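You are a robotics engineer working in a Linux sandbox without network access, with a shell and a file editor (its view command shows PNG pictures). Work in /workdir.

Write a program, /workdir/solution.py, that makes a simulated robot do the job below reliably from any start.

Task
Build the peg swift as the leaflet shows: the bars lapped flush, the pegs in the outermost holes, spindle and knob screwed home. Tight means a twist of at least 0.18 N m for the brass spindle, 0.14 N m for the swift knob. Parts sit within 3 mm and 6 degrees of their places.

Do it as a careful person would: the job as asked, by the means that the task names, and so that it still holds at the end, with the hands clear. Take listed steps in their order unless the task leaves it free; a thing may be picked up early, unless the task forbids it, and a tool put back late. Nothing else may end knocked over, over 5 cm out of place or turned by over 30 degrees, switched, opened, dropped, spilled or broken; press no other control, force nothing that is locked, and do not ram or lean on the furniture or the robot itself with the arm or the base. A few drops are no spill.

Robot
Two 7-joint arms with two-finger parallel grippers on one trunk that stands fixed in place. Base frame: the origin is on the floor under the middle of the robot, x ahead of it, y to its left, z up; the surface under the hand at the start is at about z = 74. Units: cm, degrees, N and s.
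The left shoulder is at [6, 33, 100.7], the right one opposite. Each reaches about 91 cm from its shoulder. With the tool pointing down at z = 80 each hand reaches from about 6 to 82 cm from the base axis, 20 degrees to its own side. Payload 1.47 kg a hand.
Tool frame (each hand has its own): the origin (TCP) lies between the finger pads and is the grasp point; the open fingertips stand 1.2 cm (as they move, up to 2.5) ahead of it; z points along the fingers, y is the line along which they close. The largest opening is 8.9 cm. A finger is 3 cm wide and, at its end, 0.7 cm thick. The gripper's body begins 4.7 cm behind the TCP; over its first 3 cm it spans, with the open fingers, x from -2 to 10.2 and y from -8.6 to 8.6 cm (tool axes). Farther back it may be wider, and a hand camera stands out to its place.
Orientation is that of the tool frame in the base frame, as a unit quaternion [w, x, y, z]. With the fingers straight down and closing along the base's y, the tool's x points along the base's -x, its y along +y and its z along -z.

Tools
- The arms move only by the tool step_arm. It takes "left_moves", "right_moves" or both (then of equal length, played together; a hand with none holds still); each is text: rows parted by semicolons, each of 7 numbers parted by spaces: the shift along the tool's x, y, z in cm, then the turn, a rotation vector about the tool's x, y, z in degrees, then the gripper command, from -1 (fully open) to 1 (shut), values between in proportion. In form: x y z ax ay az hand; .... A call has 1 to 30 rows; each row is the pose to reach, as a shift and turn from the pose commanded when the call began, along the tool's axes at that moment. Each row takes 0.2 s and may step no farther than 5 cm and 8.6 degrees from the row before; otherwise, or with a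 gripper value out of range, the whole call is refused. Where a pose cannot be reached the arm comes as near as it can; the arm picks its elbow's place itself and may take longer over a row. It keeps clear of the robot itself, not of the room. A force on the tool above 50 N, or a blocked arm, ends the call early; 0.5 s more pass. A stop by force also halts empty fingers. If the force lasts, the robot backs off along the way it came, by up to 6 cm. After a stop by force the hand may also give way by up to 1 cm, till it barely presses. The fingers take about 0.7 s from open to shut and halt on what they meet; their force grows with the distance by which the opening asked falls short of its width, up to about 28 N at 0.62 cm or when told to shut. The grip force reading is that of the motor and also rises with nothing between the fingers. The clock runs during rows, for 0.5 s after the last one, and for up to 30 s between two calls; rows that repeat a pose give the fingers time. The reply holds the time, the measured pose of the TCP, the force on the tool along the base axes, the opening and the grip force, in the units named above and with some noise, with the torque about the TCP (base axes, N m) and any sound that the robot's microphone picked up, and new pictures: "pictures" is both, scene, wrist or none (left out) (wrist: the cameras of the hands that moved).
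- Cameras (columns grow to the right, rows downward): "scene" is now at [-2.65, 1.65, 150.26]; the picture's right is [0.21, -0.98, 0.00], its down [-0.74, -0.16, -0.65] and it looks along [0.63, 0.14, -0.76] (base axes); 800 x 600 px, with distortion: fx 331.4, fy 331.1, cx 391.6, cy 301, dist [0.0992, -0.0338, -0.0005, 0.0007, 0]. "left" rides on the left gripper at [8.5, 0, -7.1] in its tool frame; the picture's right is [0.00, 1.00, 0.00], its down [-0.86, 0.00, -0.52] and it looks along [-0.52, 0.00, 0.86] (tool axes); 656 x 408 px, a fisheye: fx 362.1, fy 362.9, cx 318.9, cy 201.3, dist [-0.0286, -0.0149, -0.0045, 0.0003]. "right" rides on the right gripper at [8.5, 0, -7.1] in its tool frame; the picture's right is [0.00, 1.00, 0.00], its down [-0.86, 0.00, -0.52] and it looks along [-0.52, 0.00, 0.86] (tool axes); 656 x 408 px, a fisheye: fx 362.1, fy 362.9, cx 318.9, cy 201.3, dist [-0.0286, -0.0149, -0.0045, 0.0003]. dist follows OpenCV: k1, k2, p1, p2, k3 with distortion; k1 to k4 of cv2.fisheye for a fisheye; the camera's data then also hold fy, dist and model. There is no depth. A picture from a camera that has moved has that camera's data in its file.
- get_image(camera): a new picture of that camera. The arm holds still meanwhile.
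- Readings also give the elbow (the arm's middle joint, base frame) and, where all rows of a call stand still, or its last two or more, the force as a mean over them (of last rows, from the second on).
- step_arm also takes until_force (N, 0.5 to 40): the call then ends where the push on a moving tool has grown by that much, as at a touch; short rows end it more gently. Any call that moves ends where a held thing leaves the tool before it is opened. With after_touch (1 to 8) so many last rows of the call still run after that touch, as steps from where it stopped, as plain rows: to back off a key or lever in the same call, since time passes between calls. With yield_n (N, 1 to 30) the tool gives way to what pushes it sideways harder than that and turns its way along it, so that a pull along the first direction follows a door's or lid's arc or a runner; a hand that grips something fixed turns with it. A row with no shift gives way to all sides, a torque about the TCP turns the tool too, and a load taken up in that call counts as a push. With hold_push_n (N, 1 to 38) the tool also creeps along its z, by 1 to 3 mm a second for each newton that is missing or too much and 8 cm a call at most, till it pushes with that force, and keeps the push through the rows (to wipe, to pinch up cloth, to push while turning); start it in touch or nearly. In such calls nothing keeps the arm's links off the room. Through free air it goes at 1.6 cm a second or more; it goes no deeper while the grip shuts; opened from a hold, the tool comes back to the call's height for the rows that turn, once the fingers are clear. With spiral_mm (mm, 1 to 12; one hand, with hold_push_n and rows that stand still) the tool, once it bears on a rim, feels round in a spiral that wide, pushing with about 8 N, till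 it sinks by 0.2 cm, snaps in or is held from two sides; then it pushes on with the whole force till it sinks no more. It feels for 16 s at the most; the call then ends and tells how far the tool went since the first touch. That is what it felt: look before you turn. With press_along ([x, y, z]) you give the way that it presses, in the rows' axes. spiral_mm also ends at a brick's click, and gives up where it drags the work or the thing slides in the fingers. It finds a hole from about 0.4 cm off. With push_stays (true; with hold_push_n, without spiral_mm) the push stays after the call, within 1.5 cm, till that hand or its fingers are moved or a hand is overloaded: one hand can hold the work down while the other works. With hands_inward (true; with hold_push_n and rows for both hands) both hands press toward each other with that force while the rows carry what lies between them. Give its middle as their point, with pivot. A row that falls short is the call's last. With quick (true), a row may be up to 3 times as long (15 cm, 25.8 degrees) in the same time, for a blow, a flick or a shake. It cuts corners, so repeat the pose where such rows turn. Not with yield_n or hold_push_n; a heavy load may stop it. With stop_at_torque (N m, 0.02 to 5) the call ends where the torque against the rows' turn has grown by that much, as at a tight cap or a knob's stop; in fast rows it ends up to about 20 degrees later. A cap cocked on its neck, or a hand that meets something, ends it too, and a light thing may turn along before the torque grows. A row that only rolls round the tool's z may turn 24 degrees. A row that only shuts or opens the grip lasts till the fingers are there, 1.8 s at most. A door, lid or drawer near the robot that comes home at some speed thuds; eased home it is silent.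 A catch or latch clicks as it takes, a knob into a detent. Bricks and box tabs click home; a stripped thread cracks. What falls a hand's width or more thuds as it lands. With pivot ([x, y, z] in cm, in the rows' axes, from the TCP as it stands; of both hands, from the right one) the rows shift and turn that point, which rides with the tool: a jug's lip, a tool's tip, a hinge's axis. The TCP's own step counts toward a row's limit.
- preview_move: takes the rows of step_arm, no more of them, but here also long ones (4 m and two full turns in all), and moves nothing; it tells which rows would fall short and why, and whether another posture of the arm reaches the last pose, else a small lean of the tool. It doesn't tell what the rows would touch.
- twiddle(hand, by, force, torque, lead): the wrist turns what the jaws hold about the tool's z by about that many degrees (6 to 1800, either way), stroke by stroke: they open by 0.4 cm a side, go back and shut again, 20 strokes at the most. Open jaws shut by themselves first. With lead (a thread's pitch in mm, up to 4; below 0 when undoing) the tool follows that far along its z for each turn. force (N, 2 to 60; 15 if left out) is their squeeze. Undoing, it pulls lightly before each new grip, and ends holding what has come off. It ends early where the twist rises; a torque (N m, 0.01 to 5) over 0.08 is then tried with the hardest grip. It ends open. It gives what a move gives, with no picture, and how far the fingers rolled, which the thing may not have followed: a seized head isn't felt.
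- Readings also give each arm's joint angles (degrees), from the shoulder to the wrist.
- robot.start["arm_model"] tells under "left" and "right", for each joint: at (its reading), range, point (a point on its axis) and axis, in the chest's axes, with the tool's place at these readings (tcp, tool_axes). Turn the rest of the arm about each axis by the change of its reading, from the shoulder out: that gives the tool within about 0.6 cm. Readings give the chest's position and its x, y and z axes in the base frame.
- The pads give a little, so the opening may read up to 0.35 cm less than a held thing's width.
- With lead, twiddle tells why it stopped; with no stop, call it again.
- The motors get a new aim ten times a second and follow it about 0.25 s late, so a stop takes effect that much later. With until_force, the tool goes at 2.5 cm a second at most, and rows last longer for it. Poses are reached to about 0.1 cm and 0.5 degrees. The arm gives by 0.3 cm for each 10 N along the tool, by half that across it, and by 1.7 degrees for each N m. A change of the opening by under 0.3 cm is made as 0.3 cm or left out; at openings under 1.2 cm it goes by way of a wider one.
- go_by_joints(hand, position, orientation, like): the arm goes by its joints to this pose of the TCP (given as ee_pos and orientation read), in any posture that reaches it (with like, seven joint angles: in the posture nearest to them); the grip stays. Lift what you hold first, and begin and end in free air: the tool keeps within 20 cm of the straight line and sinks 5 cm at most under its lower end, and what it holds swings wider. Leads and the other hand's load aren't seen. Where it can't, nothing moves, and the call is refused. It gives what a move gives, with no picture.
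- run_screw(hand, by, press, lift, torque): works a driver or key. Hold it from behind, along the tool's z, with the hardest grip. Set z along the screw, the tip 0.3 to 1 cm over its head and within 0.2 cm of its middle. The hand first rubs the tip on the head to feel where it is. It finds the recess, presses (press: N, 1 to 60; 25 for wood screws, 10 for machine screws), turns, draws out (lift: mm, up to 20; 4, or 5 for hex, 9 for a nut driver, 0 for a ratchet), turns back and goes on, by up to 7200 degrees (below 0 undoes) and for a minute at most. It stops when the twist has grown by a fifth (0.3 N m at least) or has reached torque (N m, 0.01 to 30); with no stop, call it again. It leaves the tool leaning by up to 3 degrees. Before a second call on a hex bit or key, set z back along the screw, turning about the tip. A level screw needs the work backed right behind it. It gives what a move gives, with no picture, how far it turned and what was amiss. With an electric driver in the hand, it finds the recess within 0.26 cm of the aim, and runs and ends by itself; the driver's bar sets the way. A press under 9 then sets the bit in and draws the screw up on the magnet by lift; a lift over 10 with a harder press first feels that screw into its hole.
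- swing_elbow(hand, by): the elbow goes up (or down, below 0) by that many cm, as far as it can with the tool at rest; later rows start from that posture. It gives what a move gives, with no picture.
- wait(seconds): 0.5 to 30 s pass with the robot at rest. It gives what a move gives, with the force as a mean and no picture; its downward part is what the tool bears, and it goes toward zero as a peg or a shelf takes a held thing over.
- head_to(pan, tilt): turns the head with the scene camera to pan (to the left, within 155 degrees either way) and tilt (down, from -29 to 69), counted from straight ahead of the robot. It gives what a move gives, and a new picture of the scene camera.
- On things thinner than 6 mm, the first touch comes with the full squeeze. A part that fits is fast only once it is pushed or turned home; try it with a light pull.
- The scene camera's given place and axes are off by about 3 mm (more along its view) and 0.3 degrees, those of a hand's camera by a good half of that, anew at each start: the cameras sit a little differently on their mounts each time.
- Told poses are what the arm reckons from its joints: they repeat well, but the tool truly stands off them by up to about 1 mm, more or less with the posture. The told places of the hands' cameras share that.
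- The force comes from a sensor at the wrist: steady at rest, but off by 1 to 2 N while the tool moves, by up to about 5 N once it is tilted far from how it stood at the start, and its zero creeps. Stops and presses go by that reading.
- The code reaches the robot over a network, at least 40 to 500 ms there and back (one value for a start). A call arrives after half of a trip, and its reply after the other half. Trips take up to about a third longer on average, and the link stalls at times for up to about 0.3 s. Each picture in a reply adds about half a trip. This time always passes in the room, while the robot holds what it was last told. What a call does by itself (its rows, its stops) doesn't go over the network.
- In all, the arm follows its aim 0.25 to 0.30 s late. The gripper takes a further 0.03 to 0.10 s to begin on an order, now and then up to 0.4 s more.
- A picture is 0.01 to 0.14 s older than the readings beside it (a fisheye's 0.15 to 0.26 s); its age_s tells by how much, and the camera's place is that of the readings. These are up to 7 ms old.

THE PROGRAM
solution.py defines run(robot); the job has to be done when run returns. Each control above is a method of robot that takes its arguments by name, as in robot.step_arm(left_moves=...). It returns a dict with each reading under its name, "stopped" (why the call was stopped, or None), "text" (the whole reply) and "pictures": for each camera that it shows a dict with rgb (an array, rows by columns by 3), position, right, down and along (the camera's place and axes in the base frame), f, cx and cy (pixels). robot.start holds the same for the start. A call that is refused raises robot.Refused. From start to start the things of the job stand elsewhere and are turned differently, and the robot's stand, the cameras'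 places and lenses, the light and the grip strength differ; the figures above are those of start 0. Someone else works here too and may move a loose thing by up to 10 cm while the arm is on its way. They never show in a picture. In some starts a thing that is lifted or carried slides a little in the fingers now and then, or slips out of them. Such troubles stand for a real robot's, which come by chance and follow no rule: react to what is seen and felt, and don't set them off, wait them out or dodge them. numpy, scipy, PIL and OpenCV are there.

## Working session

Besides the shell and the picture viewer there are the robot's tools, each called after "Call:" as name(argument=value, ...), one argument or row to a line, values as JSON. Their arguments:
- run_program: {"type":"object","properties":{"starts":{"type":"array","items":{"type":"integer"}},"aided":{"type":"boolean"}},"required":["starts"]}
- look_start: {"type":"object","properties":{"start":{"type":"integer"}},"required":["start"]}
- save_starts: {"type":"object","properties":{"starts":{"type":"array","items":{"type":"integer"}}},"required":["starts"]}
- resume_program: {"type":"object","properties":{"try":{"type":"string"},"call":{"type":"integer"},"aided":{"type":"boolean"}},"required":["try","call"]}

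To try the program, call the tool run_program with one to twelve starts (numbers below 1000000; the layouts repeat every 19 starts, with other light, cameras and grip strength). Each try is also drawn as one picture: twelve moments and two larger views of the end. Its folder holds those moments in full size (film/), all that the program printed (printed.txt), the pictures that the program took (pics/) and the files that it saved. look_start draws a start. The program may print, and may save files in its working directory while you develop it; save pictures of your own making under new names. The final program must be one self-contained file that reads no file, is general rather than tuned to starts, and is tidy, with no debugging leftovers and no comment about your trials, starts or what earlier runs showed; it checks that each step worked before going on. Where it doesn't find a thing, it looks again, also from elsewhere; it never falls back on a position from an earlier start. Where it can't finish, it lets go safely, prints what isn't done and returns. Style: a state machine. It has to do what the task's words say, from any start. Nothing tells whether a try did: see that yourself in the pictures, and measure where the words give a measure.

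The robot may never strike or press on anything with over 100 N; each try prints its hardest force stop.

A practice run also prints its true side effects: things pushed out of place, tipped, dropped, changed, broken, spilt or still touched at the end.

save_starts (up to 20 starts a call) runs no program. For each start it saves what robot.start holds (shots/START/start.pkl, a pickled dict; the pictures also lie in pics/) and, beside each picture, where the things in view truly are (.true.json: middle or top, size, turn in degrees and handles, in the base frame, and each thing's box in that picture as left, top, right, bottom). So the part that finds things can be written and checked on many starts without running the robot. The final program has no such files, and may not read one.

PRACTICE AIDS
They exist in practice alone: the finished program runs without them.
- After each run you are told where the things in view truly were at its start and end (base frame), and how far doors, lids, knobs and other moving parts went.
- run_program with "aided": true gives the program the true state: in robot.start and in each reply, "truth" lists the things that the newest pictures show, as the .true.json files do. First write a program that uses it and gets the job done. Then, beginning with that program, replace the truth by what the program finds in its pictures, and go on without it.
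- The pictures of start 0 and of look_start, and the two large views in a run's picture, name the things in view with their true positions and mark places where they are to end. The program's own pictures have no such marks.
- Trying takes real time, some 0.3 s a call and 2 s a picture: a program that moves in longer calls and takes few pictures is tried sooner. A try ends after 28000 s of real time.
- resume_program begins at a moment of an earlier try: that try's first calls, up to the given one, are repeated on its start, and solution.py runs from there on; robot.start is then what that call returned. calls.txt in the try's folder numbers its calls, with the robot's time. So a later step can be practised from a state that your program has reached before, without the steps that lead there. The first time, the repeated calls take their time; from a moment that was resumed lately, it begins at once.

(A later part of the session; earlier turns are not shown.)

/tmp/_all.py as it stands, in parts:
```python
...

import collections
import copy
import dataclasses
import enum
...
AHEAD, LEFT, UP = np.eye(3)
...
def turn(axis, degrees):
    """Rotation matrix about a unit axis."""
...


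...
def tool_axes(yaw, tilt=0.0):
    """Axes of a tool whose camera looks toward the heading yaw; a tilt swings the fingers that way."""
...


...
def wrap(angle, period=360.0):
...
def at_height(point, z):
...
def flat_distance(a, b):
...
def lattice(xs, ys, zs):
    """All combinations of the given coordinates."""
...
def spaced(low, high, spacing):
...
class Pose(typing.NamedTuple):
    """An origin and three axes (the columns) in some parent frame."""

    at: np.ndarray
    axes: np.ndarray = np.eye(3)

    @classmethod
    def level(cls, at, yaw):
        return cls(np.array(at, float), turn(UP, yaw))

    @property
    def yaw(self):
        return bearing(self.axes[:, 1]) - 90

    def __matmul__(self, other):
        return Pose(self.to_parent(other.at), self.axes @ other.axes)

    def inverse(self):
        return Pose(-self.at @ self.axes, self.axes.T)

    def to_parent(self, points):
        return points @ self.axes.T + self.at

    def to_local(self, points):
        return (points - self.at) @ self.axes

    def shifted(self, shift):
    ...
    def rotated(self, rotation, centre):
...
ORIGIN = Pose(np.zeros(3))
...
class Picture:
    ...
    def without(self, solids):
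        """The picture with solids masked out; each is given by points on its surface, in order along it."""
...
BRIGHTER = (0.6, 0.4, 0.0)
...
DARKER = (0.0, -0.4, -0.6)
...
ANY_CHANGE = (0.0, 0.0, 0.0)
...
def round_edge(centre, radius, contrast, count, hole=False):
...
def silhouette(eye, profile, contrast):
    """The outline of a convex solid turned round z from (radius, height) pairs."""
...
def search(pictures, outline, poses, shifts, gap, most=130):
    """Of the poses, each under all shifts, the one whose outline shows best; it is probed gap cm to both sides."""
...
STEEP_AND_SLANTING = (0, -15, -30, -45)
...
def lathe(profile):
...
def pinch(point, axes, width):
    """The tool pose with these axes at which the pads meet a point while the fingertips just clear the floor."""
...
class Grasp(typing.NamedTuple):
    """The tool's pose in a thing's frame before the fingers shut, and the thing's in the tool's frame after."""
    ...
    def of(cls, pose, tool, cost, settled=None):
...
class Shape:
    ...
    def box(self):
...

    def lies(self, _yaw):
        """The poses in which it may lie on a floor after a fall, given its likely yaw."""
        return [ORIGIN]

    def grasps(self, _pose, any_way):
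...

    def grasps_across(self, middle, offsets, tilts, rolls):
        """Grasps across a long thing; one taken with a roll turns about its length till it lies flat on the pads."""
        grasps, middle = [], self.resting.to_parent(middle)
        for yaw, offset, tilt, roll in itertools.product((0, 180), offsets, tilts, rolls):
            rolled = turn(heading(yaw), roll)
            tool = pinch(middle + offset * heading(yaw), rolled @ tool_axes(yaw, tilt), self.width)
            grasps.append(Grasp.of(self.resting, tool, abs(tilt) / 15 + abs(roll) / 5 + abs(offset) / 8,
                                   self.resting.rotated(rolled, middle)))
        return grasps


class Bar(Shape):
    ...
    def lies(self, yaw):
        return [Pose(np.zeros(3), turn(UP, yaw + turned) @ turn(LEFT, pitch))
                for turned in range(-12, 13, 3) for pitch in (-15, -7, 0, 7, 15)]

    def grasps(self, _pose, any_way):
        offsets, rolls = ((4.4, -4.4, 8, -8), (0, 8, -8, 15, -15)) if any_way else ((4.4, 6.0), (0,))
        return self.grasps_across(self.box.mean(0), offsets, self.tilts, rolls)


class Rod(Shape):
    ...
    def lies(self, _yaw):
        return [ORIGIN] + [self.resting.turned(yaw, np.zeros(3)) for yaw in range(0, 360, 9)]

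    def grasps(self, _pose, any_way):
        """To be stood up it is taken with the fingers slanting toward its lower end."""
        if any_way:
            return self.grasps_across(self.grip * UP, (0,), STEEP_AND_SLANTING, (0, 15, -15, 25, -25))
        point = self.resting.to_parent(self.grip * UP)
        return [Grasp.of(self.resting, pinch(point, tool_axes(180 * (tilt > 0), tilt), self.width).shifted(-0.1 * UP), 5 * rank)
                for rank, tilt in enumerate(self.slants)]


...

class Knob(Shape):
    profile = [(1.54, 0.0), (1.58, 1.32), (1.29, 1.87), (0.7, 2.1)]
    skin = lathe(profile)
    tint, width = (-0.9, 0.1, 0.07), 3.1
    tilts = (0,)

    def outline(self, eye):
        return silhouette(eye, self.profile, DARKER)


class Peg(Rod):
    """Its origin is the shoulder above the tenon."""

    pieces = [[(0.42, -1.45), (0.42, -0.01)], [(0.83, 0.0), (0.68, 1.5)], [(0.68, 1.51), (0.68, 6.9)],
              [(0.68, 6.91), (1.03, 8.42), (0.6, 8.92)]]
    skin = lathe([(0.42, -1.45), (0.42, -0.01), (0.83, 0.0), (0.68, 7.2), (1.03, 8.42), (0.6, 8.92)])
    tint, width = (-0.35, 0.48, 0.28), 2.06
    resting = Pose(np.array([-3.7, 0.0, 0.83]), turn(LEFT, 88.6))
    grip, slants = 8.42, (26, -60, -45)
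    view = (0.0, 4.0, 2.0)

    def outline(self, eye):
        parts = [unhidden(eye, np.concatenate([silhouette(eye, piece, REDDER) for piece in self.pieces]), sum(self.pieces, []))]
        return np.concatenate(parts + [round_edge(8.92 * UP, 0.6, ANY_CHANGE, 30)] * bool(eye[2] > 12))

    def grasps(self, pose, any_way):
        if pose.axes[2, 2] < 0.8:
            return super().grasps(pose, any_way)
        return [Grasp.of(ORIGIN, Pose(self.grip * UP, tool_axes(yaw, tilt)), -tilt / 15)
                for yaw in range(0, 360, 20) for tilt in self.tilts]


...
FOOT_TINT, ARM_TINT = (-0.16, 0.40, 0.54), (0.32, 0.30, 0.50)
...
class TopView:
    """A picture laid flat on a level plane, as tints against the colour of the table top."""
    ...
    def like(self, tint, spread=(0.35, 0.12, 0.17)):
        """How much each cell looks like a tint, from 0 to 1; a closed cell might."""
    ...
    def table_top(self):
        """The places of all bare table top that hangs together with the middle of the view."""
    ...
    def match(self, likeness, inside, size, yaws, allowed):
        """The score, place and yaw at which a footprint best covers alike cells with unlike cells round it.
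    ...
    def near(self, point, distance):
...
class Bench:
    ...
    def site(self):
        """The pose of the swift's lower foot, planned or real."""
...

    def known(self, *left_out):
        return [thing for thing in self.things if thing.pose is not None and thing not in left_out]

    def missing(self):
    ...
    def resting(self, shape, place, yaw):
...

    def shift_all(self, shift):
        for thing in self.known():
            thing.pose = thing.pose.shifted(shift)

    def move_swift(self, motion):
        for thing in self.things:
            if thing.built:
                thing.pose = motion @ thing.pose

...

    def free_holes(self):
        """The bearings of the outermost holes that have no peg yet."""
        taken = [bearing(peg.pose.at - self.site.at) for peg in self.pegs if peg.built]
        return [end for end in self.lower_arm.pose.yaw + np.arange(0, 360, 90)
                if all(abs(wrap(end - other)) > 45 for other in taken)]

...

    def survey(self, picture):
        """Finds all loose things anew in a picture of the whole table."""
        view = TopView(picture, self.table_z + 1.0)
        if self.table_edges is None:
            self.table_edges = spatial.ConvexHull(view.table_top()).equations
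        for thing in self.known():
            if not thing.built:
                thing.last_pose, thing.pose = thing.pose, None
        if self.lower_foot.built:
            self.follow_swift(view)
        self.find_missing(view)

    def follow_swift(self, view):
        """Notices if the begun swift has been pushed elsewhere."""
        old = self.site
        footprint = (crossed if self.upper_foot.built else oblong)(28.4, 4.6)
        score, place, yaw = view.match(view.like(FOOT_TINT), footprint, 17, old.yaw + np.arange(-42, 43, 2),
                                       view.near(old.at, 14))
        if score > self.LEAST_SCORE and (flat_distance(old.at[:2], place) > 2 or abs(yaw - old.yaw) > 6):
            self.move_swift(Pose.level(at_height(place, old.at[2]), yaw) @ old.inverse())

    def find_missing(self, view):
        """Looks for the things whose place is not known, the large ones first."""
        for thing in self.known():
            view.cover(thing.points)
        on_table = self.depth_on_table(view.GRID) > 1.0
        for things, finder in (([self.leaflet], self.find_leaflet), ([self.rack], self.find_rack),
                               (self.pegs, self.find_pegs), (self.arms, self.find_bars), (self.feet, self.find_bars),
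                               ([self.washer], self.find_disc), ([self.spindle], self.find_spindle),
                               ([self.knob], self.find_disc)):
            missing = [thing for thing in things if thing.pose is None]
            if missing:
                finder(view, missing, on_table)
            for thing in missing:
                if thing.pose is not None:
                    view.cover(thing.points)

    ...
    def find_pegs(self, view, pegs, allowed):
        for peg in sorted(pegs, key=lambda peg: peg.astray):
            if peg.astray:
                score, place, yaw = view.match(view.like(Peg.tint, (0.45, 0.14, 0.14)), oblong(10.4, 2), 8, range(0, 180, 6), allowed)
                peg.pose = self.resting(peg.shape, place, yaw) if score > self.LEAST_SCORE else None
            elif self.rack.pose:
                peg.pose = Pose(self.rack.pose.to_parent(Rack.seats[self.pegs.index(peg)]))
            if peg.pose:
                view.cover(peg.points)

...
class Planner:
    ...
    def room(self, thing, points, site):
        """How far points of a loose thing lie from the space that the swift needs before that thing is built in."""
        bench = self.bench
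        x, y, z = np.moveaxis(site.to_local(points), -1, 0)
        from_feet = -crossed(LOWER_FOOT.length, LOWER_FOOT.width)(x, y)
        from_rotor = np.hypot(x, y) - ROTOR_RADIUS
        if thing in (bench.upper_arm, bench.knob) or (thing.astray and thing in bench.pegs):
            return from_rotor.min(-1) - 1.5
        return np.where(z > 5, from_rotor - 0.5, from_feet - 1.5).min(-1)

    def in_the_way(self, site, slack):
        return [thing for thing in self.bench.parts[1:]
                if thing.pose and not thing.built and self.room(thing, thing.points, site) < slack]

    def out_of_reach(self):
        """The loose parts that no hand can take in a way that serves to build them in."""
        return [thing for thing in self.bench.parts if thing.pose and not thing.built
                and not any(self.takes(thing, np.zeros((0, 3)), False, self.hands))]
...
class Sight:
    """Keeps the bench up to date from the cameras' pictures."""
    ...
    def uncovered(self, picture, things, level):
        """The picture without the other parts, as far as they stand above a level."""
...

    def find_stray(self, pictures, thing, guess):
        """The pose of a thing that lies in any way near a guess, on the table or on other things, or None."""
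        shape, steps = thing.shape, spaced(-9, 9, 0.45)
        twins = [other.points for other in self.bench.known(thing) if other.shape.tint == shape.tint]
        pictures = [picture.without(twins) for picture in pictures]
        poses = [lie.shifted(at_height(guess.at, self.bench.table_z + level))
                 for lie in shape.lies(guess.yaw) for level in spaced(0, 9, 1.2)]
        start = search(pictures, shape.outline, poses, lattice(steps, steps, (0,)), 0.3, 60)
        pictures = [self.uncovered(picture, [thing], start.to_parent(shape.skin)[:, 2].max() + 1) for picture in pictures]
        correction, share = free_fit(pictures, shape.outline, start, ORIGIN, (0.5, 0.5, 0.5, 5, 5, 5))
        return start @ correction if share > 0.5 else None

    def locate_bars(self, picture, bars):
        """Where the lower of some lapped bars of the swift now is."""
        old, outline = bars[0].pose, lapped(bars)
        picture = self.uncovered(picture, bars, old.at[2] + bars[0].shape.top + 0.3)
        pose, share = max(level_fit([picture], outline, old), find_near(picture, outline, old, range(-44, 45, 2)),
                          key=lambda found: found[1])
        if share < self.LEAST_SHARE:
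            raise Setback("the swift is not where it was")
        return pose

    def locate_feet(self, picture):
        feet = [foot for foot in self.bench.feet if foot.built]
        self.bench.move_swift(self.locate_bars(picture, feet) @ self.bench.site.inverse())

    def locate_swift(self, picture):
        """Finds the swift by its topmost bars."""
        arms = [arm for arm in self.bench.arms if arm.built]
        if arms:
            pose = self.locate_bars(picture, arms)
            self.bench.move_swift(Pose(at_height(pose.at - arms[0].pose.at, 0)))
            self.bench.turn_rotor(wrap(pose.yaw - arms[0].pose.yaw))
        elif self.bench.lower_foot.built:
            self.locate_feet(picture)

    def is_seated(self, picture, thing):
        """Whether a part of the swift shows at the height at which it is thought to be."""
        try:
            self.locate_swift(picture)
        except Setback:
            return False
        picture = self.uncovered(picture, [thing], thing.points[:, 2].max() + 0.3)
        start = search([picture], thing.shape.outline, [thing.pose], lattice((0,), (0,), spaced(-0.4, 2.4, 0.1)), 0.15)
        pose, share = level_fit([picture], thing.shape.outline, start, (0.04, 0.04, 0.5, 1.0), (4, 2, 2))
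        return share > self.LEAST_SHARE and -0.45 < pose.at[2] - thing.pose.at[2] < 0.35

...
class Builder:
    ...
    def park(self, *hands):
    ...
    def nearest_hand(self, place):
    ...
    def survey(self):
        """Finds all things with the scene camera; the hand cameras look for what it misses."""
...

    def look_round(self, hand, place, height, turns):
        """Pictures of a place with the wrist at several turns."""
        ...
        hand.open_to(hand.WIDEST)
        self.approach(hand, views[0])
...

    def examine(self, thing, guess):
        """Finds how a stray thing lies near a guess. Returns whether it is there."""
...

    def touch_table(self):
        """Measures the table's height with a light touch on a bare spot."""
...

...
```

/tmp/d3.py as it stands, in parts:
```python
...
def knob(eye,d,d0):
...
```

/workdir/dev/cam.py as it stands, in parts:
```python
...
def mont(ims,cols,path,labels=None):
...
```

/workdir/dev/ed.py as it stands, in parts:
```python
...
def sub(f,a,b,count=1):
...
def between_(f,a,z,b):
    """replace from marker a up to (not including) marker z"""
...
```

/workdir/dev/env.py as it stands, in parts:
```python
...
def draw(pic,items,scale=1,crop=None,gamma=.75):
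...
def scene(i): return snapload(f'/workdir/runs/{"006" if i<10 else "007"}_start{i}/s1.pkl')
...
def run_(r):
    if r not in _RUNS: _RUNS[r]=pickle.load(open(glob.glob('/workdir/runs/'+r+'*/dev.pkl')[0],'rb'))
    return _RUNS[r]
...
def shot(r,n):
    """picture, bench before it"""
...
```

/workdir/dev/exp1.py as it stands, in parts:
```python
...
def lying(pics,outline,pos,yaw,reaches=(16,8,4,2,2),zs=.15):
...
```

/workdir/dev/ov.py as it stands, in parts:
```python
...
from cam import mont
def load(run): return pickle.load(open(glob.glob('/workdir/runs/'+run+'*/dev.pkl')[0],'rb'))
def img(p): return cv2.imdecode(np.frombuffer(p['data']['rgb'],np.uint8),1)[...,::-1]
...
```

```bash
cd /workdir; awk '/\[863\]/,/\[1021\]/' runs/032_start1/printed.txt | grep -v "lift_both" | cut -c1-190 | head -40; python dev/lg.py runs/032_start1 876 897 | cut -c1-230; python dev/ov.py r032_start1 take c=3 2>/dev/null; python - <<'E'
exec(open('/workdir/dev/env.py').read())
print([(q['n'],q['who']) for q in run_('032_start1')['pics'] if 855<q['n']<1030])
E
```

```text
   [863] fit STRAY share 0.83 -> [ 51.26 -15.81  74.91] 61.5 up [-1.    0.    0.03]
   [873] fit STRAY share 0.90 -> [ 54.14 -30.94  74.94] -228.6 up [-1.    0.    0.01]
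   [876] survey t 1795 cpu 219 missing []
   [879] fit bars share 0.99 -> [56.01  4.41 80.17] -171.4 
   [885] fit bars share 1.00 -> [55.99  4.4  80.17] -171.4 
   [891] feel left False tcp [54.37 15.24 83.  ]
== PEGS at call 900
   [908] fit STRAY share 0.90 -> [ 54.14 -30.95  74.96] -228.5 up [-1.    0.    0.01]
   [918] fit STRAY share 0.20 -> [ 45.57 -31.79  82.7 ] -267.9 up [-1. -0.  0.]
   [975] survey t 1992 cpu 247 missing ['third peg']
   [979] fit locate share 0.80 -> [ 54.09 -31.02  74.85] -228.8 
   [986] feel right False tcp [ 48.58 -24.66  76.81]
   [989] take second peg right at [ 54.09 -31.02  74.85] yaw -229 open 2.08 held [8.37 0.   1.95] goal [ 55.63 -39.32  74.85]
   [992] fit in_hand share 0.76 -> [ 55.64 -39.19  79.13] -243.5 moved [-0.04  0.   -0.29] [-0.    2.18 -0.08]
   [998] feel right True tcp [ 52.02 -31.96  76.79] load z 0.81
== PEGS at call 1003
   [1011] fit STRAY share 0.91 -> [ 55.33 -39.53  74.9 ] -243.3 up [-1.    0.04  0.01]
   [1021] fit STRAY share 0.20 -> [ 45.7  -29.77  82.79] -89.5 up [-0.99  0.14  0.06]
876 go_b r 1 {'hand': 'right', 'position': [26.48583100127498, -54.981274253675274, 99.81962416734765]} t1794.6 [ 26.47 -54.95  99.85] [ 0.4 -0.5  0. ] [0.07 0.04 0.  ] 8.87 0.1  
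877 go_b l 1 {'hand': 'left', 'position': [59.79424602733454, 14.802071781807733, 99.00722298021697]} t1807.5 [59.82 14.7  98.96] [ 0.1 -0.4 -0.2] [ 0.06 -0.01  0.01] 4.96 0.0  
878 step l 2 {} t1808.8 [59.75 14.93 94.09] [ 0.5 -0.6  0.1] [0.09 0.05 0.  ] 4.96 0.1  
879 step l 1 {'pictures': 'wrist'} t1809.7 [59.74 14.92 94.13] [ 0.3 -0.4 -0.1] [0.07 0.02 0.  ] 4.96 0.1  
880 step l 1 {} t1811.0 [59.74 14.92 94.12] [ 0.5 -0.5 -0.1] [0.08 0.05 0.  ] 4.96 0.0  
881 step l 1 {} t1811.9 [59.78 14.87 96.51] [ 0.  -0.6 -0.1] [ 0.08 -0.03 -0.02] 4.96 0.0  
882 step l 1 {} t1812.8 [59.8  14.93 99.01] [ 0.2 -0.7 -0.1] [0.1  0.   0.01] 4.96 0.0  
883 go_b l 1 {'hand': 'left', 'position': [54.32246141032776, 15.30106339370937, 99.0168259298325]} t1814.3 [54.32 15.32 99.06] [ 0.5 -0.4  0.1] [0.07 0.06 0.  ] 4.96 0.1  
884 step l 4 {} t1815.8 [54.33 15.22 88.03] [ 0.7 -0.6  0.2] [0.1  0.07 0.01] 4.96 0.0  
885 step l 1 {'pictures': 'wrist'} t1816.7 [54.3  15.24 87.98] [ 0.6 -0.6 -0.1] [0.1  0.07 0.  ] 4.96 0.0  
886 step l 2 {} t1818.3 [54.31 15.31 86.04] [ 0.6 -0.6  0.3] [0.09 0.07 0.  ] 4.96 0.1  
887 step l 2 {} t1819.4 [54.44 15.34 86.02] [ 0.6 -0.9  0.3] [0.13 0.06 0.  ] 4.96 0.0  
888 step l 2 {} t1820.5 [54.33 15.2  86.04] [ 0.5 -0.6  0.3] [0.1  0.06 0.  ] 4.96 0.0  
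889 step l 2 {} t1821.6 [54.32 15.31 86.04] [ 0.4 -0.3  0.1] [0.05 0.04 0.  ] 4.96 0.0  
890 step l 2 {} t1822.7 [54.32 15.29 86.04] [ 0.5 -0.6  0.1] [0.09 0.06 0.  ] 4.96 0.1  
891 step l 8 {'until_force': 5.0} t1825.0 [54.37 15.24 83.  ] [ 0.7 -0.3  0.3] [0.06 0.09 0.  ] 4.96 0.0  
892 step l 12 {} t1828.2 [60.02 14.7  83.05] [ 0.5 -0.4  0. ] [0.06 0.05 0.  ] 4.96 0.0  
893 step l 2 {} t1829.3 [60.02 14.59 83.  ] [ 0.6 -0.1  0.1] [0.01 0.08 0.  ] 4.96 0.1  
894 step l 2 {} t1830.4 [60.02 14.6  83.  ] [ 0.5 -0.4  0.2] [0.05 0.05 0.  ] 4.96 0.1  
895 step l 1 {} t1831.5 [60.02 14.61 83.01] [ 0.7 -0.3  0.2] [0.04 0.05 0.02] 3.6 27.8  
896 step l 1 {} t1832.7 [60.02 14.61 83.01] [ 0.6 -0.4  0.1] [0.05 0.07 0.  ] 4.96 0.1  
897 step l 4 {} t1834.2 [59.95 14.67 87.05] [ 0.4 -0.2 -0.1] [ 0.03  0.04 -0.01] 4.96 0.1  
[(861, 'survey'), (864, 'look_at_rotor'), (870, 'spin'), (881, 'take'), (894, 'check_load'), (921, 'looks_seated'), (928, 'survey'), (931, 'look_at_rotor'), (937, 'spin'), (952, 'survey'), (955, 'look_at_rotor')]
```

```bash
cd /workdir; sed -i "s#glob.glob('/workdir/runs/'+r+'\*/dev.pkl')\[0\]#sorted(glob.glob('/workdir/runs/'+r+'*/dev.pkl'),key=len)[0]#" dev/env.py; sed -i "s#glob.glob('/workdir/runs/'+run+'\*/dev.pkl')\[0\]#sorted(glob.glob('/workdir/runs/'+run+'*/dev.pkl'),key=len)[0]#" dev/ov.py
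for f in runs/02[89]*/printed.txt runs/03*/printed.txt; do grep -B4 "slipped out" $f | awk -v f=$f 'BEGIN{RS="--\n"} !/DROPPED/{print f; print}' | grep -E "runs|take|STOP|SOUND" | cut -c1-200; done; cat dev/t_plan.py; cat dev/ed.py
```

```text
runs/032_start13/printed.txt
   [189] take spindle right at [ 52.01 -26.1   75.51] yaw 75 open 2.88 held [-0.17  0.    1.81] goal [58.06 -0.88 78.05]
   [191] STOP stopped in row 1 (right hand): the held thing left the tool; the commanded pose is now the measured one
runs/032_start15/printed.txt
   [174] take upper foot left at [65.02 37.28 73.99] yaw -104 open 4.00 held [4.35 0.   2.64] goal [56.48  6.49 74.01]
   [176] STOP stopped in row 16 (left hand): the held thing left the tool; the commanded pose is now the measured one
exec(open('/workdir/dev/env.py').read())
B=pickle.load(open('/workdir/dev/benches.pkl','rb'))
def mk(i):
    b=Bench(74.0); b.table_edges=B[i][1]
    for t,p in zip(b.things,B[i][0]): t.pose=Pose(*p)
    rig=Rig(types.SimpleNamespace(start=startof(i))); return b,Planner(b,[Hand(rig,'left'),Hand(rig,'right')])
def tilt(p): return math.degrees(math.acos(min(1,-p.axes[2,2])))
def desc(th,t):
    g=th.pose@t.grasp.tool; e=t.goal@t.grasp.held.inverse()
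    return '%s:%s y%.0f t%.0f o%.1f>(%.0f,%.0f) y%.0f n%d'%(th.name,t.hand.name[0],wrap(g.yaw),tilt(g),t.opening-th.shape.width,*t.goal.at[:2],wrap(e.yaw),len(t.route))
def plot(im,b,col):
    f=lambda p:np.stack([(90-p[...,1])*3.6,(112-p[...,0])*3.6],-1)
    for t in b.known(): cv2.polylines(im,[cv2.convexHull(f(t.points).astype(np.int32))],True,col,1)
    for e in b.table_edges[:0]: pass
    return f
def sim(i,perturb=None,verbose=True):
    b,P=mk(i); t0=time.time(); log=[]; im=np.full((290,600,3),255,np.uint8); ok=True; slow=0
    if perturb: perturb(b)
    f=plot(im,b,(170,170,170))
    im[::2,::2][np.abs(b.depth_on_table(np.stack(np.meshgrid(112-np.arange(0,290,2)/3.6,90-np.arange(0,600,2)/3.6,indexing='ij'),-1)))<.3]=0
    def shift(th):
        t=P.aside(th)
        if t is None: return False
        log.append('  SHIFT '+desc(th,t)); th.pose=t.goal; return True
    for th in b.parts+b.pegs:
        for k in range(12):
            t1=time.time()
            if not b.lower_foot.built: b.planned_site=P.choose_site()
            way=P.in_the_way(b.site,0.0 if b.lower_foot.built else 1.0)
            if any(shift(w) for w in way+P.out_of_reach()): slow=max(slow,time.time()-t1); continue
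            if way:
                log.append('STUCK '+str([w.name for w in way])); ok=False; break
            if th is b.lower_foot: plot(im,b,(0,0,255))
            if th in b.pegs:
                d=min((h-PEGGING_BEARING+30)%360-30 for h in b.free_holes()); b.turn_rotor(-d)
                for th2 in sorted([p for p in b.pegs if not p.built],key=lambda p:flat_distance(p.pose.at,P.hands[1].chain.shoulder)):
                    t=P.to_swift(th2)
                    if t: th.pose,th2.pose=th2.pose,th.pose; break
            else: t=P.to_swift(th)
            slow=max(slow,time.time()-t1)
            if t:
                log.append('  '+desc(th,t)); th.pose=t.goal.shifted((th.seat-th.rest)*UP); th.built=True; break
            if th in b.pegs or not shift(th): log.append('NOPLAN '+th.name); ok=False; break
        else: ok=False; log.append('LOOP')
        if not ok: break
    plot(im,b,(255,0,0)); cv2.circle(im,tuple(f(b.site.at).astype(int).tolist()),int(21.2*3.6),(0,160,0))
    print(i,'ok' if ok else 'FAIL '+log[-1],'site',b.site.at[:2],round(b.site.yaw),'shifts',[l.split(':')[0][8:] for l in log if 'SHIFT' in l],'%.0fs max %.0f'%(time.time()-t0,slow),flush=True)
    if verbose: print('\n'.join(log))
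    return im
if __name__=='__main__':
    ids=[int(a) for a in sys.argv[1:]] or range(19)
    mont([sim(i,verbose=len(ids)<4) for i in ids],3,'/tmp/a.png',list(ids))
import glob
def sub(f,a,b,count=1):
    p=glob.glob('/workdir/dev/src/%s*'%f)[0] if f[0].isdigit() else f
    s=open(p).read(); assert s.count(a)==count,(p,a,s.count(a)); open(p,'w').write(s.replace(a,b))
def between_(f,a,z,b):
    """replace from marker a up to (not including) marker z"""
    p=glob.glob('/workdir/dev/src/%s*'%f)[0]; s=open(p).read(); assert s.count(a)==1,(a,s.count(a)); i=s.index(a); j=s.index(z,i+1) if z else len(s)
    open(p,'w').write(s[:i]+b+s[j:])
```

```bash
cd /workdir; awk '/\[1021\]/,0' runs/032_start1/printed.txt | grep -v "lift_both\|fit bars" | cut -c1-170 | head -24;  python dev/ov.py r032_start15 501 503 r032_start13 316 318 c=2; python - <<'E'
exec(open('/workdir/dev/env.py').read())
print([(q['n'],q['who']) for q in run_('032_start15')['pics'] if 490<q['n']<530])
E
```

```text
   [1021] fit STRAY share 0.20 -> [ 45.7  -29.77  82.79] -89.5 up [-0.99  0.14  0.06]
   [1078] survey t 2198 cpu 279 missing ['third peg']
   [1088] feel left False tcp [60.01 14.61 83.03]
   [1095] fit locate share 0.80 -> [ 55.31 -39.58  74.84] -243.3 
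   [1103] feel right False tcp [ 51.24 -31.48  77.01]
   [1105] take second peg right at [ 55.31 -39.58  74.84] yaw -244 open 2.08 held [4.75 0.   7.95] goal [ 49.49 -13.52  82.  ]
   [1108] fit in_hand share 0.77 -> [ 46.03 -15.46  85.9 ] -239.2 moved [ 0.08 -0.13  0.  ] [ 0.12 -0.31 -1.22]
   [1132] fit is_seated share 0.49 -> [ 49.36 -13.51  82.33] -239.8 
   [1132] is_seated second peg True rise 0.33
== PEGS at call 1138
   [1146] fit STRAY share 0.19 -> [ 45.42 -32.11  82.43] -269.2 up [-1.   -0.01  0.05]
   [1203] survey t 2417 cpu 299 missing ['third peg']
   [1214] feel left False tcp [45.67  8.19 82.98]
== PEGS at call 1225
   [1233] fit STRAY share 0.19 -> [ 45.3  -32.04  82.22] -268.8 up [-1.   -0.02  0.03]
   [1290] survey t 2583 cpu 317 missing ['third peg']
   [1305] feel left False tcp [45.75  8.14 83.01]
   [1317] fit locate share 0.82 -> [ 69.28 -20.66  76.32] -0.0 
   [1324] feel right False tcp [ 69.34 -20.65  84.73]
   [1326] take fourth peg right at [ 69.28 -20.66  76.32] yaw -160 open 2.05 held [0.04 0.   8.42] goal [ 49.6  -13.47  82.  ]
   [1329] fit in_hand share 0.80 -> [ 51.02 -17.33  85.92] 0.0 moved [-0.03  0.04 -0.04] [-0.04 -0.44 -0.  ]
   [1354] fit is_seated share 0.72 -> [ 49.17 -13.52  81.91] 0.3 
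   [1354] is_seated fourth peg True rise -0.09
== PEGS at call 1360
[(496, 'survey'), (501, 'look_round'), (503, 'look_round'), (507, 'survey'), (512, 'look_round'), (514, 'look_round'), (518, 'survey'), (523, 'look_round'), (525, 'look_round')]
```

View /tmp/a.png

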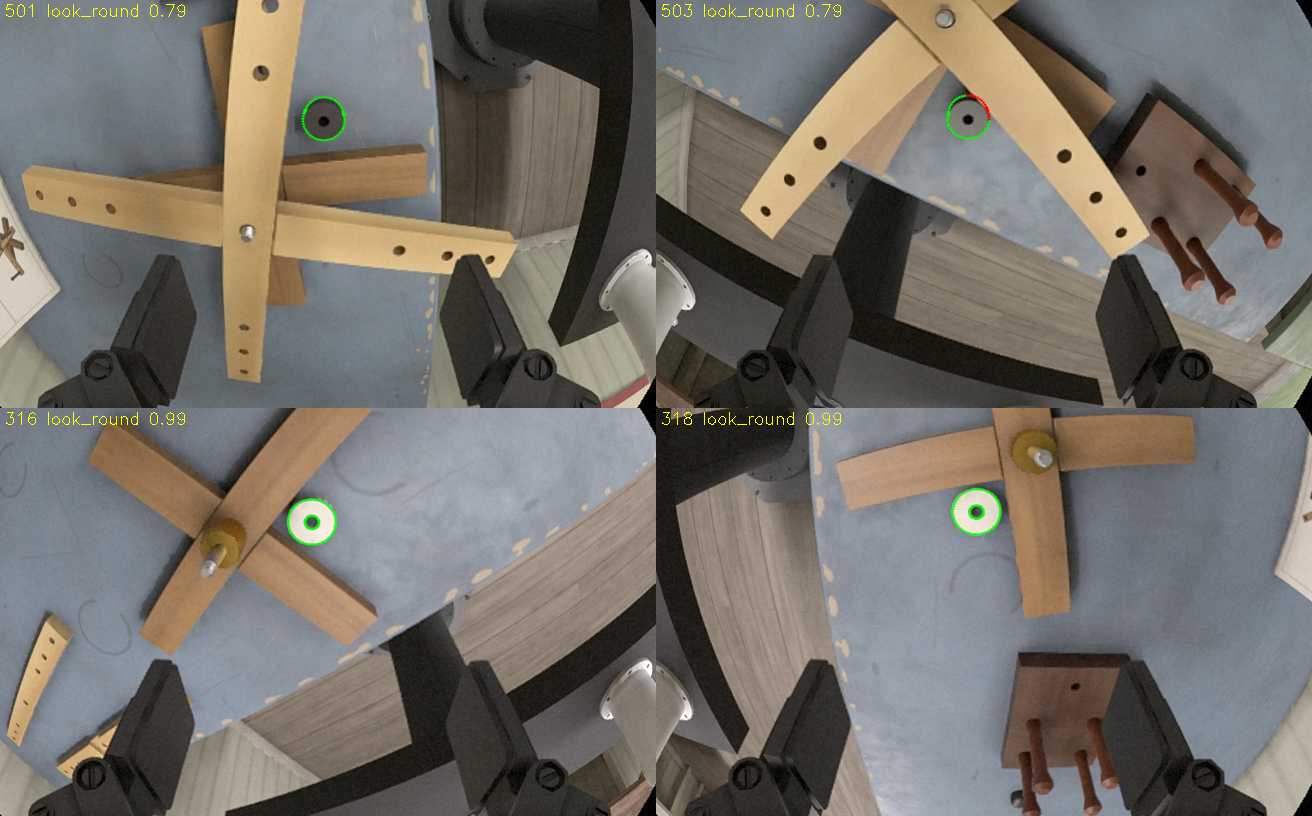

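```bash
cd /workdir; awk '/\[1105\]/,/\[1132\]/' runs/032_start1/printed.txt | cut -c1-170 | head -24;  python dev/ov.py r032_start1 1108 1132 c=2
```

```text
   [1105] take second peg right at [ 55.31 -39.58  74.84] yaw -244 open 2.08 held [4.75 0.   7.95] goal [ 49.49 -13.52  82.  ]
   [1108] fit in_hand share 0.77 -> [ 46.03 -15.46  85.9 ] -239.2 moved [ 0.08 -0.13  0.  ] [ 0.12 -0.31 -1.22]
   [1108] fit bars share 0.79 -> [55.86  4.34 80.22] -200.3 
   [1115] lift_both by -0.00 -0.30 L z 83.02 [0.7  0.16 0.7 ] R [ 0.67 -0.21 -0.06] short 1.64
   [1116] lift_both by -0.00 -0.30 L z 83.03 [0.6  0.03 0.92] R [0.67 0.01 0.81] short 1.34
   [1117] lift_both by -0.01 -0.30 L z 83.04 [ 0.44 -0.19  1.19] R [0.55 0.35 1.12] short 1.07
   [1118] lift_both by -0.02 -0.30 L z 83.05 [ 0.44 -0.44  1.49] R [0.49 0.04 1.78] short 0.80
   [1119] lift_both by -0.03 -0.30 L z 83.06 [ 0.43 -0.55  1.74] R [0.23 0.23 2.15] short 0.49
   [1120] lift_both by -0.04 -0.30 L z 83.04 [ 0.44 -0.07  2.59] R [0.19 0.3  1.84] short 0.15
   [1121] lift_both by -0.02 -0.30 L z 83.04 [0.71 0.12 2.76] R [0.5  0.18 2.14] short -0.12
   [1122] lift_both by -0.02 -0.30 L z 83.15 [-0.41  0.23  5.41] R [-0.4  -0.85  4.93] short -0.30
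   [1123] lift_both by -0.13 -0.15 L z 83.16 [-0.09  0.7   7.12] R [-0.52 -0.94  6.17] short -0.32
   [1124] lift_both by -0.14 -0.15 L z 83.19 [-0.32  0.18  9.11] R [-0.24 -1.53  7.54] short -0.39
   [1125] lift_both by -0.17 -0.15 L z 83.22 [-1.7   1.34 11.82] R [-1.33 -1.21  9.42] short -0.43
   [1126] lift_both by -0.20 -0.15 L z 83.22 [-2.45  1.07 15.12] R [-1.39 -1.42 11.84] short -0.46
   [1127] lift_both by 0.78 0.35 L z 83.29 [ 1.54 -0.61  4.67] R [ 1.05 -0.7   5.15] short -0.56
   [1132] fit bars share 0.81 -> [55.82  4.33 80.24] -200.1 
```

View /tmp/a.png

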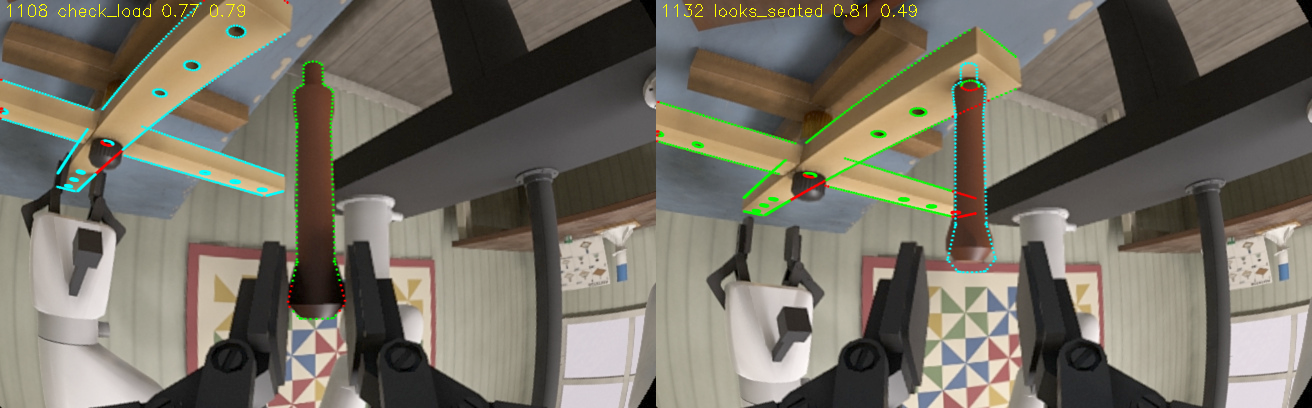

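```bash
cd /workdir; cp -r dev/src dev/src_032; cat > /tmp/e1.py <<'E'
exec(open('/workdir/dev/ed.py').read())
sub('00','import collections\n','import collections\nimport contextlib\n')
# ---- bench
sub('35','''    def known(self, *left_out):''','''    @property
    def swift(self):
        return [thing for thing in self.things if thing.built]

    @property
    def top_bars(self):
        return [arm for arm in self.arms if arm.built] or [foot for foot in self.feet if foot.built]

    def known(self, *left_out):''')
between_('35','    def move_swift(self, motion):','    def free_holes(self):','''    def move_swift(self, shift, degrees):
        centre = self.site.at
        for thing in self.swift:
            thing.pose = thing.pose.turned(degrees, centre).shifted(at_height(shift, 0))

    def turn_rotor(self, degrees):
        for thing in self.arms + self.pegs:
            if thing.built:
                thing.pose = thing.pose.turned(degrees, self.site.at)

    def move_top_bars(self, shift, degrees):
        """The rest of the swift goes along with its topmost bars, but the feet do not turn with the arms."""
        self.move_swift(shift, 0 if self.lower_arm.built else degrees)
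        self.turn_rotor(degrees)

    @contextlib.contextmanager
    def supposing(self):
        """Within this, poses may be changed for the sake of planning."""
        poses = [thing.pose for thing in self.things]
        try:
            yield
        finally:
            for thing, pose in zip(self.things, poses):
                thing.pose = pose

''')
between_('35','    def survey(self, picture):','    def find_missing(self, view):','''    def survey(self, picture):
        """Finds the loose things anew in a picture of the whole table; what is known of strays is kept."""
        view = TopView(picture, self.table_z + 1.0)
        if self.table_edges is None:
            self.table_edges = spatial.ConvexHull(view.table_top()).equations
        for thing in self.known(*self.swift):
            if not thing.astray:
                thing.last_pose, thing.pose = thing.pose, None
        if self.swift:
            self.follow_swift(view)
        self.find_missing(view)

    def follow_swift(self, view):
        """Notices if the begun swift has been pushed elsewhere."""
        old = self.site
        footprint = (crossed if self.upper_foot.built else oblong)(28.4, 4.6)
        score, place, yaw = view.match(view.like(FOOT_TINT), footprint, 17, old.yaw + np.arange(-42, 43, 2),
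                                       view.near(old.at, 14))
        if score > self.LEAST_SCORE and (flat_distance(old.at[:2], place) > 2 or abs(yaw - old.yaw) > 6):
            self.move_swift(place - old.at[:2], yaw - old.yaw)

''')
sub('35','''        for peg in sorted(pegs, key=lambda peg: peg.astray):''','''        for peg in sorted(pegs, key=lambda peg: peg.astray):''')
# ---- shapes
sub('30','''    def lies(self, _yaw):
        """The poses in which it may lie on a floor after a fall, given its likely yaw."""
        return [ORIGIN]
''','''    @property
    def rests(self):
        """The poses in which it may be set down, the best first."""
        return (self.resting,)

    def lies(self, _yaw):
        """For each way in which it may lie on a floor after a fall the poses to try, given its likely yaw."""
        return [[ORIGIN]]
''')
sub('30','''    def grasps_across(self, middle, offsets, tilts, rolls):
        """Grasps across a long thing; one taken with a roll turns about its length till it lies flat on the pads."""
        grasps, middle = [], self.resting.to_parent(middle)''','''    def grasps_across(self, lying, middle, offsets, tilts, rolls):
        """Grasps across a lying thing; one taken with a roll turns about its length till it lies flat on the pads."""
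        grasps, middle = [], lying.to_parent(middle)''')
sub('30','''            grasps.append(Grasp.of(self.resting, tool, abs(tilt) / 15 + abs(roll) / 5 + abs(offset) / 8,
                                   self.resting.rotated(rolled, middle)))''','''            grasps.append(Grasp.of(lying, tool, abs(tilt) / 15 + abs(roll) / 5 + abs(offset) / 8, lying.rotated(rolled, middle)))''')
sub('30','''        return [Pose(np.zeros(3), turn(UP, yaw + turned) @ turn(LEFT, pitch))
                for turned in range(-12, 13, 3) for pitch in (-15, -7, 0, 7, 15)]''','''        return [[Pose(np.zeros(3), turn(UP, yaw + turned) @ turn(LEFT, pitch))
                 for turned in range(-12, 13, 3) for pitch in (-15, -7, 0, 7, 15)]]''')
sub('30','return self.grasps_across(self.box.mean(0), offsets','return self.grasps_across(ORIGIN, self.box.mean(0), offsets')
sub('30','''        return [ORIGIN] + [self.resting.turned(yaw, np.zeros(3)) for yaw in range(0, 360, 9)]''','''        return [[self.resting.turned(yaw, np.zeros(3)) for yaw in range(0, 360, 9)], [ORIGIN]]''')
sub('30','return self.grasps_across(self.grip * UP,','return self.grasps_across(self.resting, self.grip * UP,')
between_('30','class Knob(Shape):','class Peg(Rod):','''class Knob(Shape):
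    profile = [(1.54, 0.0), (1.58, 1.32), (1.29, 1.87), (0.7, 2.1)]
    skin = lathe(profile)
    tint, width = (-0.9, 0.1, 0.07), 3.1
    tilts = (0,)
    on_side, on_head = Pose(np.array([-1.0, 0.0, 1.56]), turn(LEFT, 90)), Pose(2.1 * UP, turn(LEFT, 180))
    rests = (ORIGIN, on_side)

    def outline(self, eye):
        if eye[2] > 0:
            return silhouette(eye, self.profile, DARKER)
        return np.concatenate([silhouette(eye, self.profile, ANY_CHANGE), round_edge(np.zeros(3), 0.38, BRIGHTER, 24, hole=True)])

    def lies(self, _yaw):
        return [[ORIGIN], [self.on_head], [self.on_side.turned(yaw, np.zeros(3)) for yaw in range(0, 360, 15)]]

    def grasps(self, pose, any_way):
        """On its head or side it is taken with slanting fingers, to be turned over by a quarter."""
        if pose.axes[2, 2] > 0.6:
            return super().grasps(pose, any_way)
        if pose.axes[2, 2] < -0.6:
            return [Grasp.of(self.on_head, pinch(1.3 * UP, tool_axes(yaw + 180, 26), self.width).shifted(-0.1 * UP), 0,
                             self.on_head.turned(yaw)) for yaw in range(0, 360, 20)]
        across = self.grasps_across(self.on_side, 0.8 * UP, (0,), STEEP_AND_SLANTING, (0,)) if any_way else []
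        return [Grasp.of(self.on_side, pinch(self.on_side.to_parent(1.6 * UP), tool_axes(180, 26), self.width), -2)] + across


''')
# ---- sight
between_('60','    def find_stray(self, pictures, thing, guess):','    def locate_bars(self','''    def find_stray(self, pictures, thing, guess):
        """The pose of a thing that lies in any way near a guess, on the table or on other things, or None."""
        shape, steps, found = thing.shape, spaced(-9, 9, 0.45), [(None, 0.5)]
        twins = [other.points for other in self.bench.known(thing) if other.shape.tint == shape.tint]
        pictures = [picture.without(twins) for picture in pictures]
        for lies in shape.lies(guess.yaw):
            poses = [lie.shifted(at_height(guess.at, self.bench.table_z + level)) for lie in lies for level in spaced(0, 9, 1.2)]
            start = search(pictures, shape.outline, poses, lattice(steps, steps, (0,)), 0.3, 60)
            views = [self.uncovered(picture, [thing], start.to_parent(shape.skin)[:, 2].max() + 1) for picture in pictures]
            correction, share = free_fit(views, shape.outline, start, ORIGIN, (0.5, 0.5, 0.5, 5, 5, 5))
            found.append((start @ correction, share))
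        return max(found, key=lambda entry: entry[1])[0]

''')
between_('60','    def locate_feet(self, picture):','    def is_seated(self','''    def locate_swift(self, picture):
        """Finds the swift by its topmost bars."""
        bars = self.bench.top_bars
        if bars:
            old, pose = bars[0].pose, self.locate_bars(picture, bars)
            self.bench.move_top_bars(pose.at - old.at, wrap(pose.yaw - old.yaw))

    def locate_feet(self, picture):
        """Finds how the feet are turned under the arms."""
        degrees = wrap(self.locate_bars(picture, self.bench.feet).yaw - self.bench.site.yaw)
        self.bench.move_swift(np.zeros(3), degrees)
        self.bench.turn_rotor(-degrees)

''')
# ---- builder
between_('60','''        bench = self.bench
        self.park(*self.hands)
        bench.survey''','    def look_round(self','''        bench = self.bench
        self.park(*self.hands)
        self.examine(bench.things)
        lost = bench.missing()
        bench.survey(self.sight.scene(8, 48))
        self.examine(lost)
        hints = [thing.last_pose.at for thing in bench.missing() if thing.last_pose]
        for place in [*hints, *lattice((52, 76), (-40, -12, 16, 44), (0,))]:
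            lost = bench.missing()
            if lost:
                picture, = self.look_round(self.nearest_hand(place), place, 25.0, (0,))
                bench.find_missing(TopView(picture, bench.table_z + 1.0))
                self.examine(lost)

''')
between_('60','    def examine(self, thing, guess):','    def touch_table(self','''    def examine(self, things):
        """Looks at the strays among some things from two sides, to find just how they lie."""
        for thing in things:
            if thing.astray and thing.pose:
                pictures = self.look_round(self.nearest_hand(thing.pose.at), thing.pose.at, 21.0, (-65, 65))
                thing.last_pose, thing.pose = thing.pose, self.sight.find_stray(pictures, thing, thing.pose)
                if thing.pose:
                    self.bench.settle(thing)

''')
sub('35','''    def shift_all(self, shift):''','''    def settle(self, thing):
        """Levels the pose of a stray that is nearly level; a part that rests on the bare table is no longer astray."""
        origin = (thing.pose @ thing.shape.resting.inverse()).at
        for floor in (origin[2], self.table_z):
            level = Pose.level(at_height(origin, floor), thing.pose.yaw) @ thing.shape.resting
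            if np.abs(level.to_parent(thing.shape.skin) - thing.points).max() < 0.5:
                thing.pose, thing.astray = level, floor != self.table_z or thing in self.pegs

    def shift_all(self, shift):''')
E
python /tmp/e1.py && python - <<'E'
exec(open('/workdir/dev/env.py').read())
ims=[];lab=[]
off=free_fit
def free_fit(pics,o,fr,*a):
    r=off(pics,o,fr,*a); p=fr@r[0]; print('   %.2f'%r[1],p.at,p.axes[2]); return r
for r,n in (('032_start15',503),('032_start15',525),('032_start9',450),('032_start1',431)):
    p1,b=shot(r,n-2); p2,_=shot(r,n); t0=time.time()
    po=Sight(None,b,[]).find_stray([p1,p2],b.knob,b.knob.pose or b.knob.last_pose); print(r,n,time.time()-t0)
    for p in (p1,p2): ims.append(draw(p,[(b.knob.shape.outline,po)],4,(80,80)))
mont(ims,4,'/tmp/a.png')
E
```

```text
   0.79 [50.39  1.29 74.68] [-0.03  0.05  1.  ]
   0.85 [50.41  1.25 76.18] [ 0. -0. -1.]
   0.41 [57.59  2.07 80.  ] [-0.97 -0.13  0.19]
032_start15 503 6.9833197593688965
   0.87 [50.37  1.27 74.7 ] [-0.04  0.02  1.  ]
   0.85 [50.41  1.25 76.15] [ 0.02  0.02 -1.  ]
   0.29 [57.46  2.62 80.54] [-1.   -0.08  0.01]
032_start15 525 6.716989994049072
   0.93 [50.89 14.5  82.09] [-0.02  0.    1.  ]
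   0.55 [50.92 14.49 83.34] [ 0.03  0.11 -0.99]
   0.50 [50.12 14.06 82.78] [-1.   -0.01  0.09]
032_start9 450 6.488927125930786
   0.96 [53.65 33.08 74.05] [-0.02  0.02  1.  ]
   0.36 [54.3  33.51 76.02] [-0.   -0.15 -0.99]
   0.52 [52.89 32.59 74.91] [-1.   -0.01 -0.  ]
032_start1 431 6.102064609527588
```

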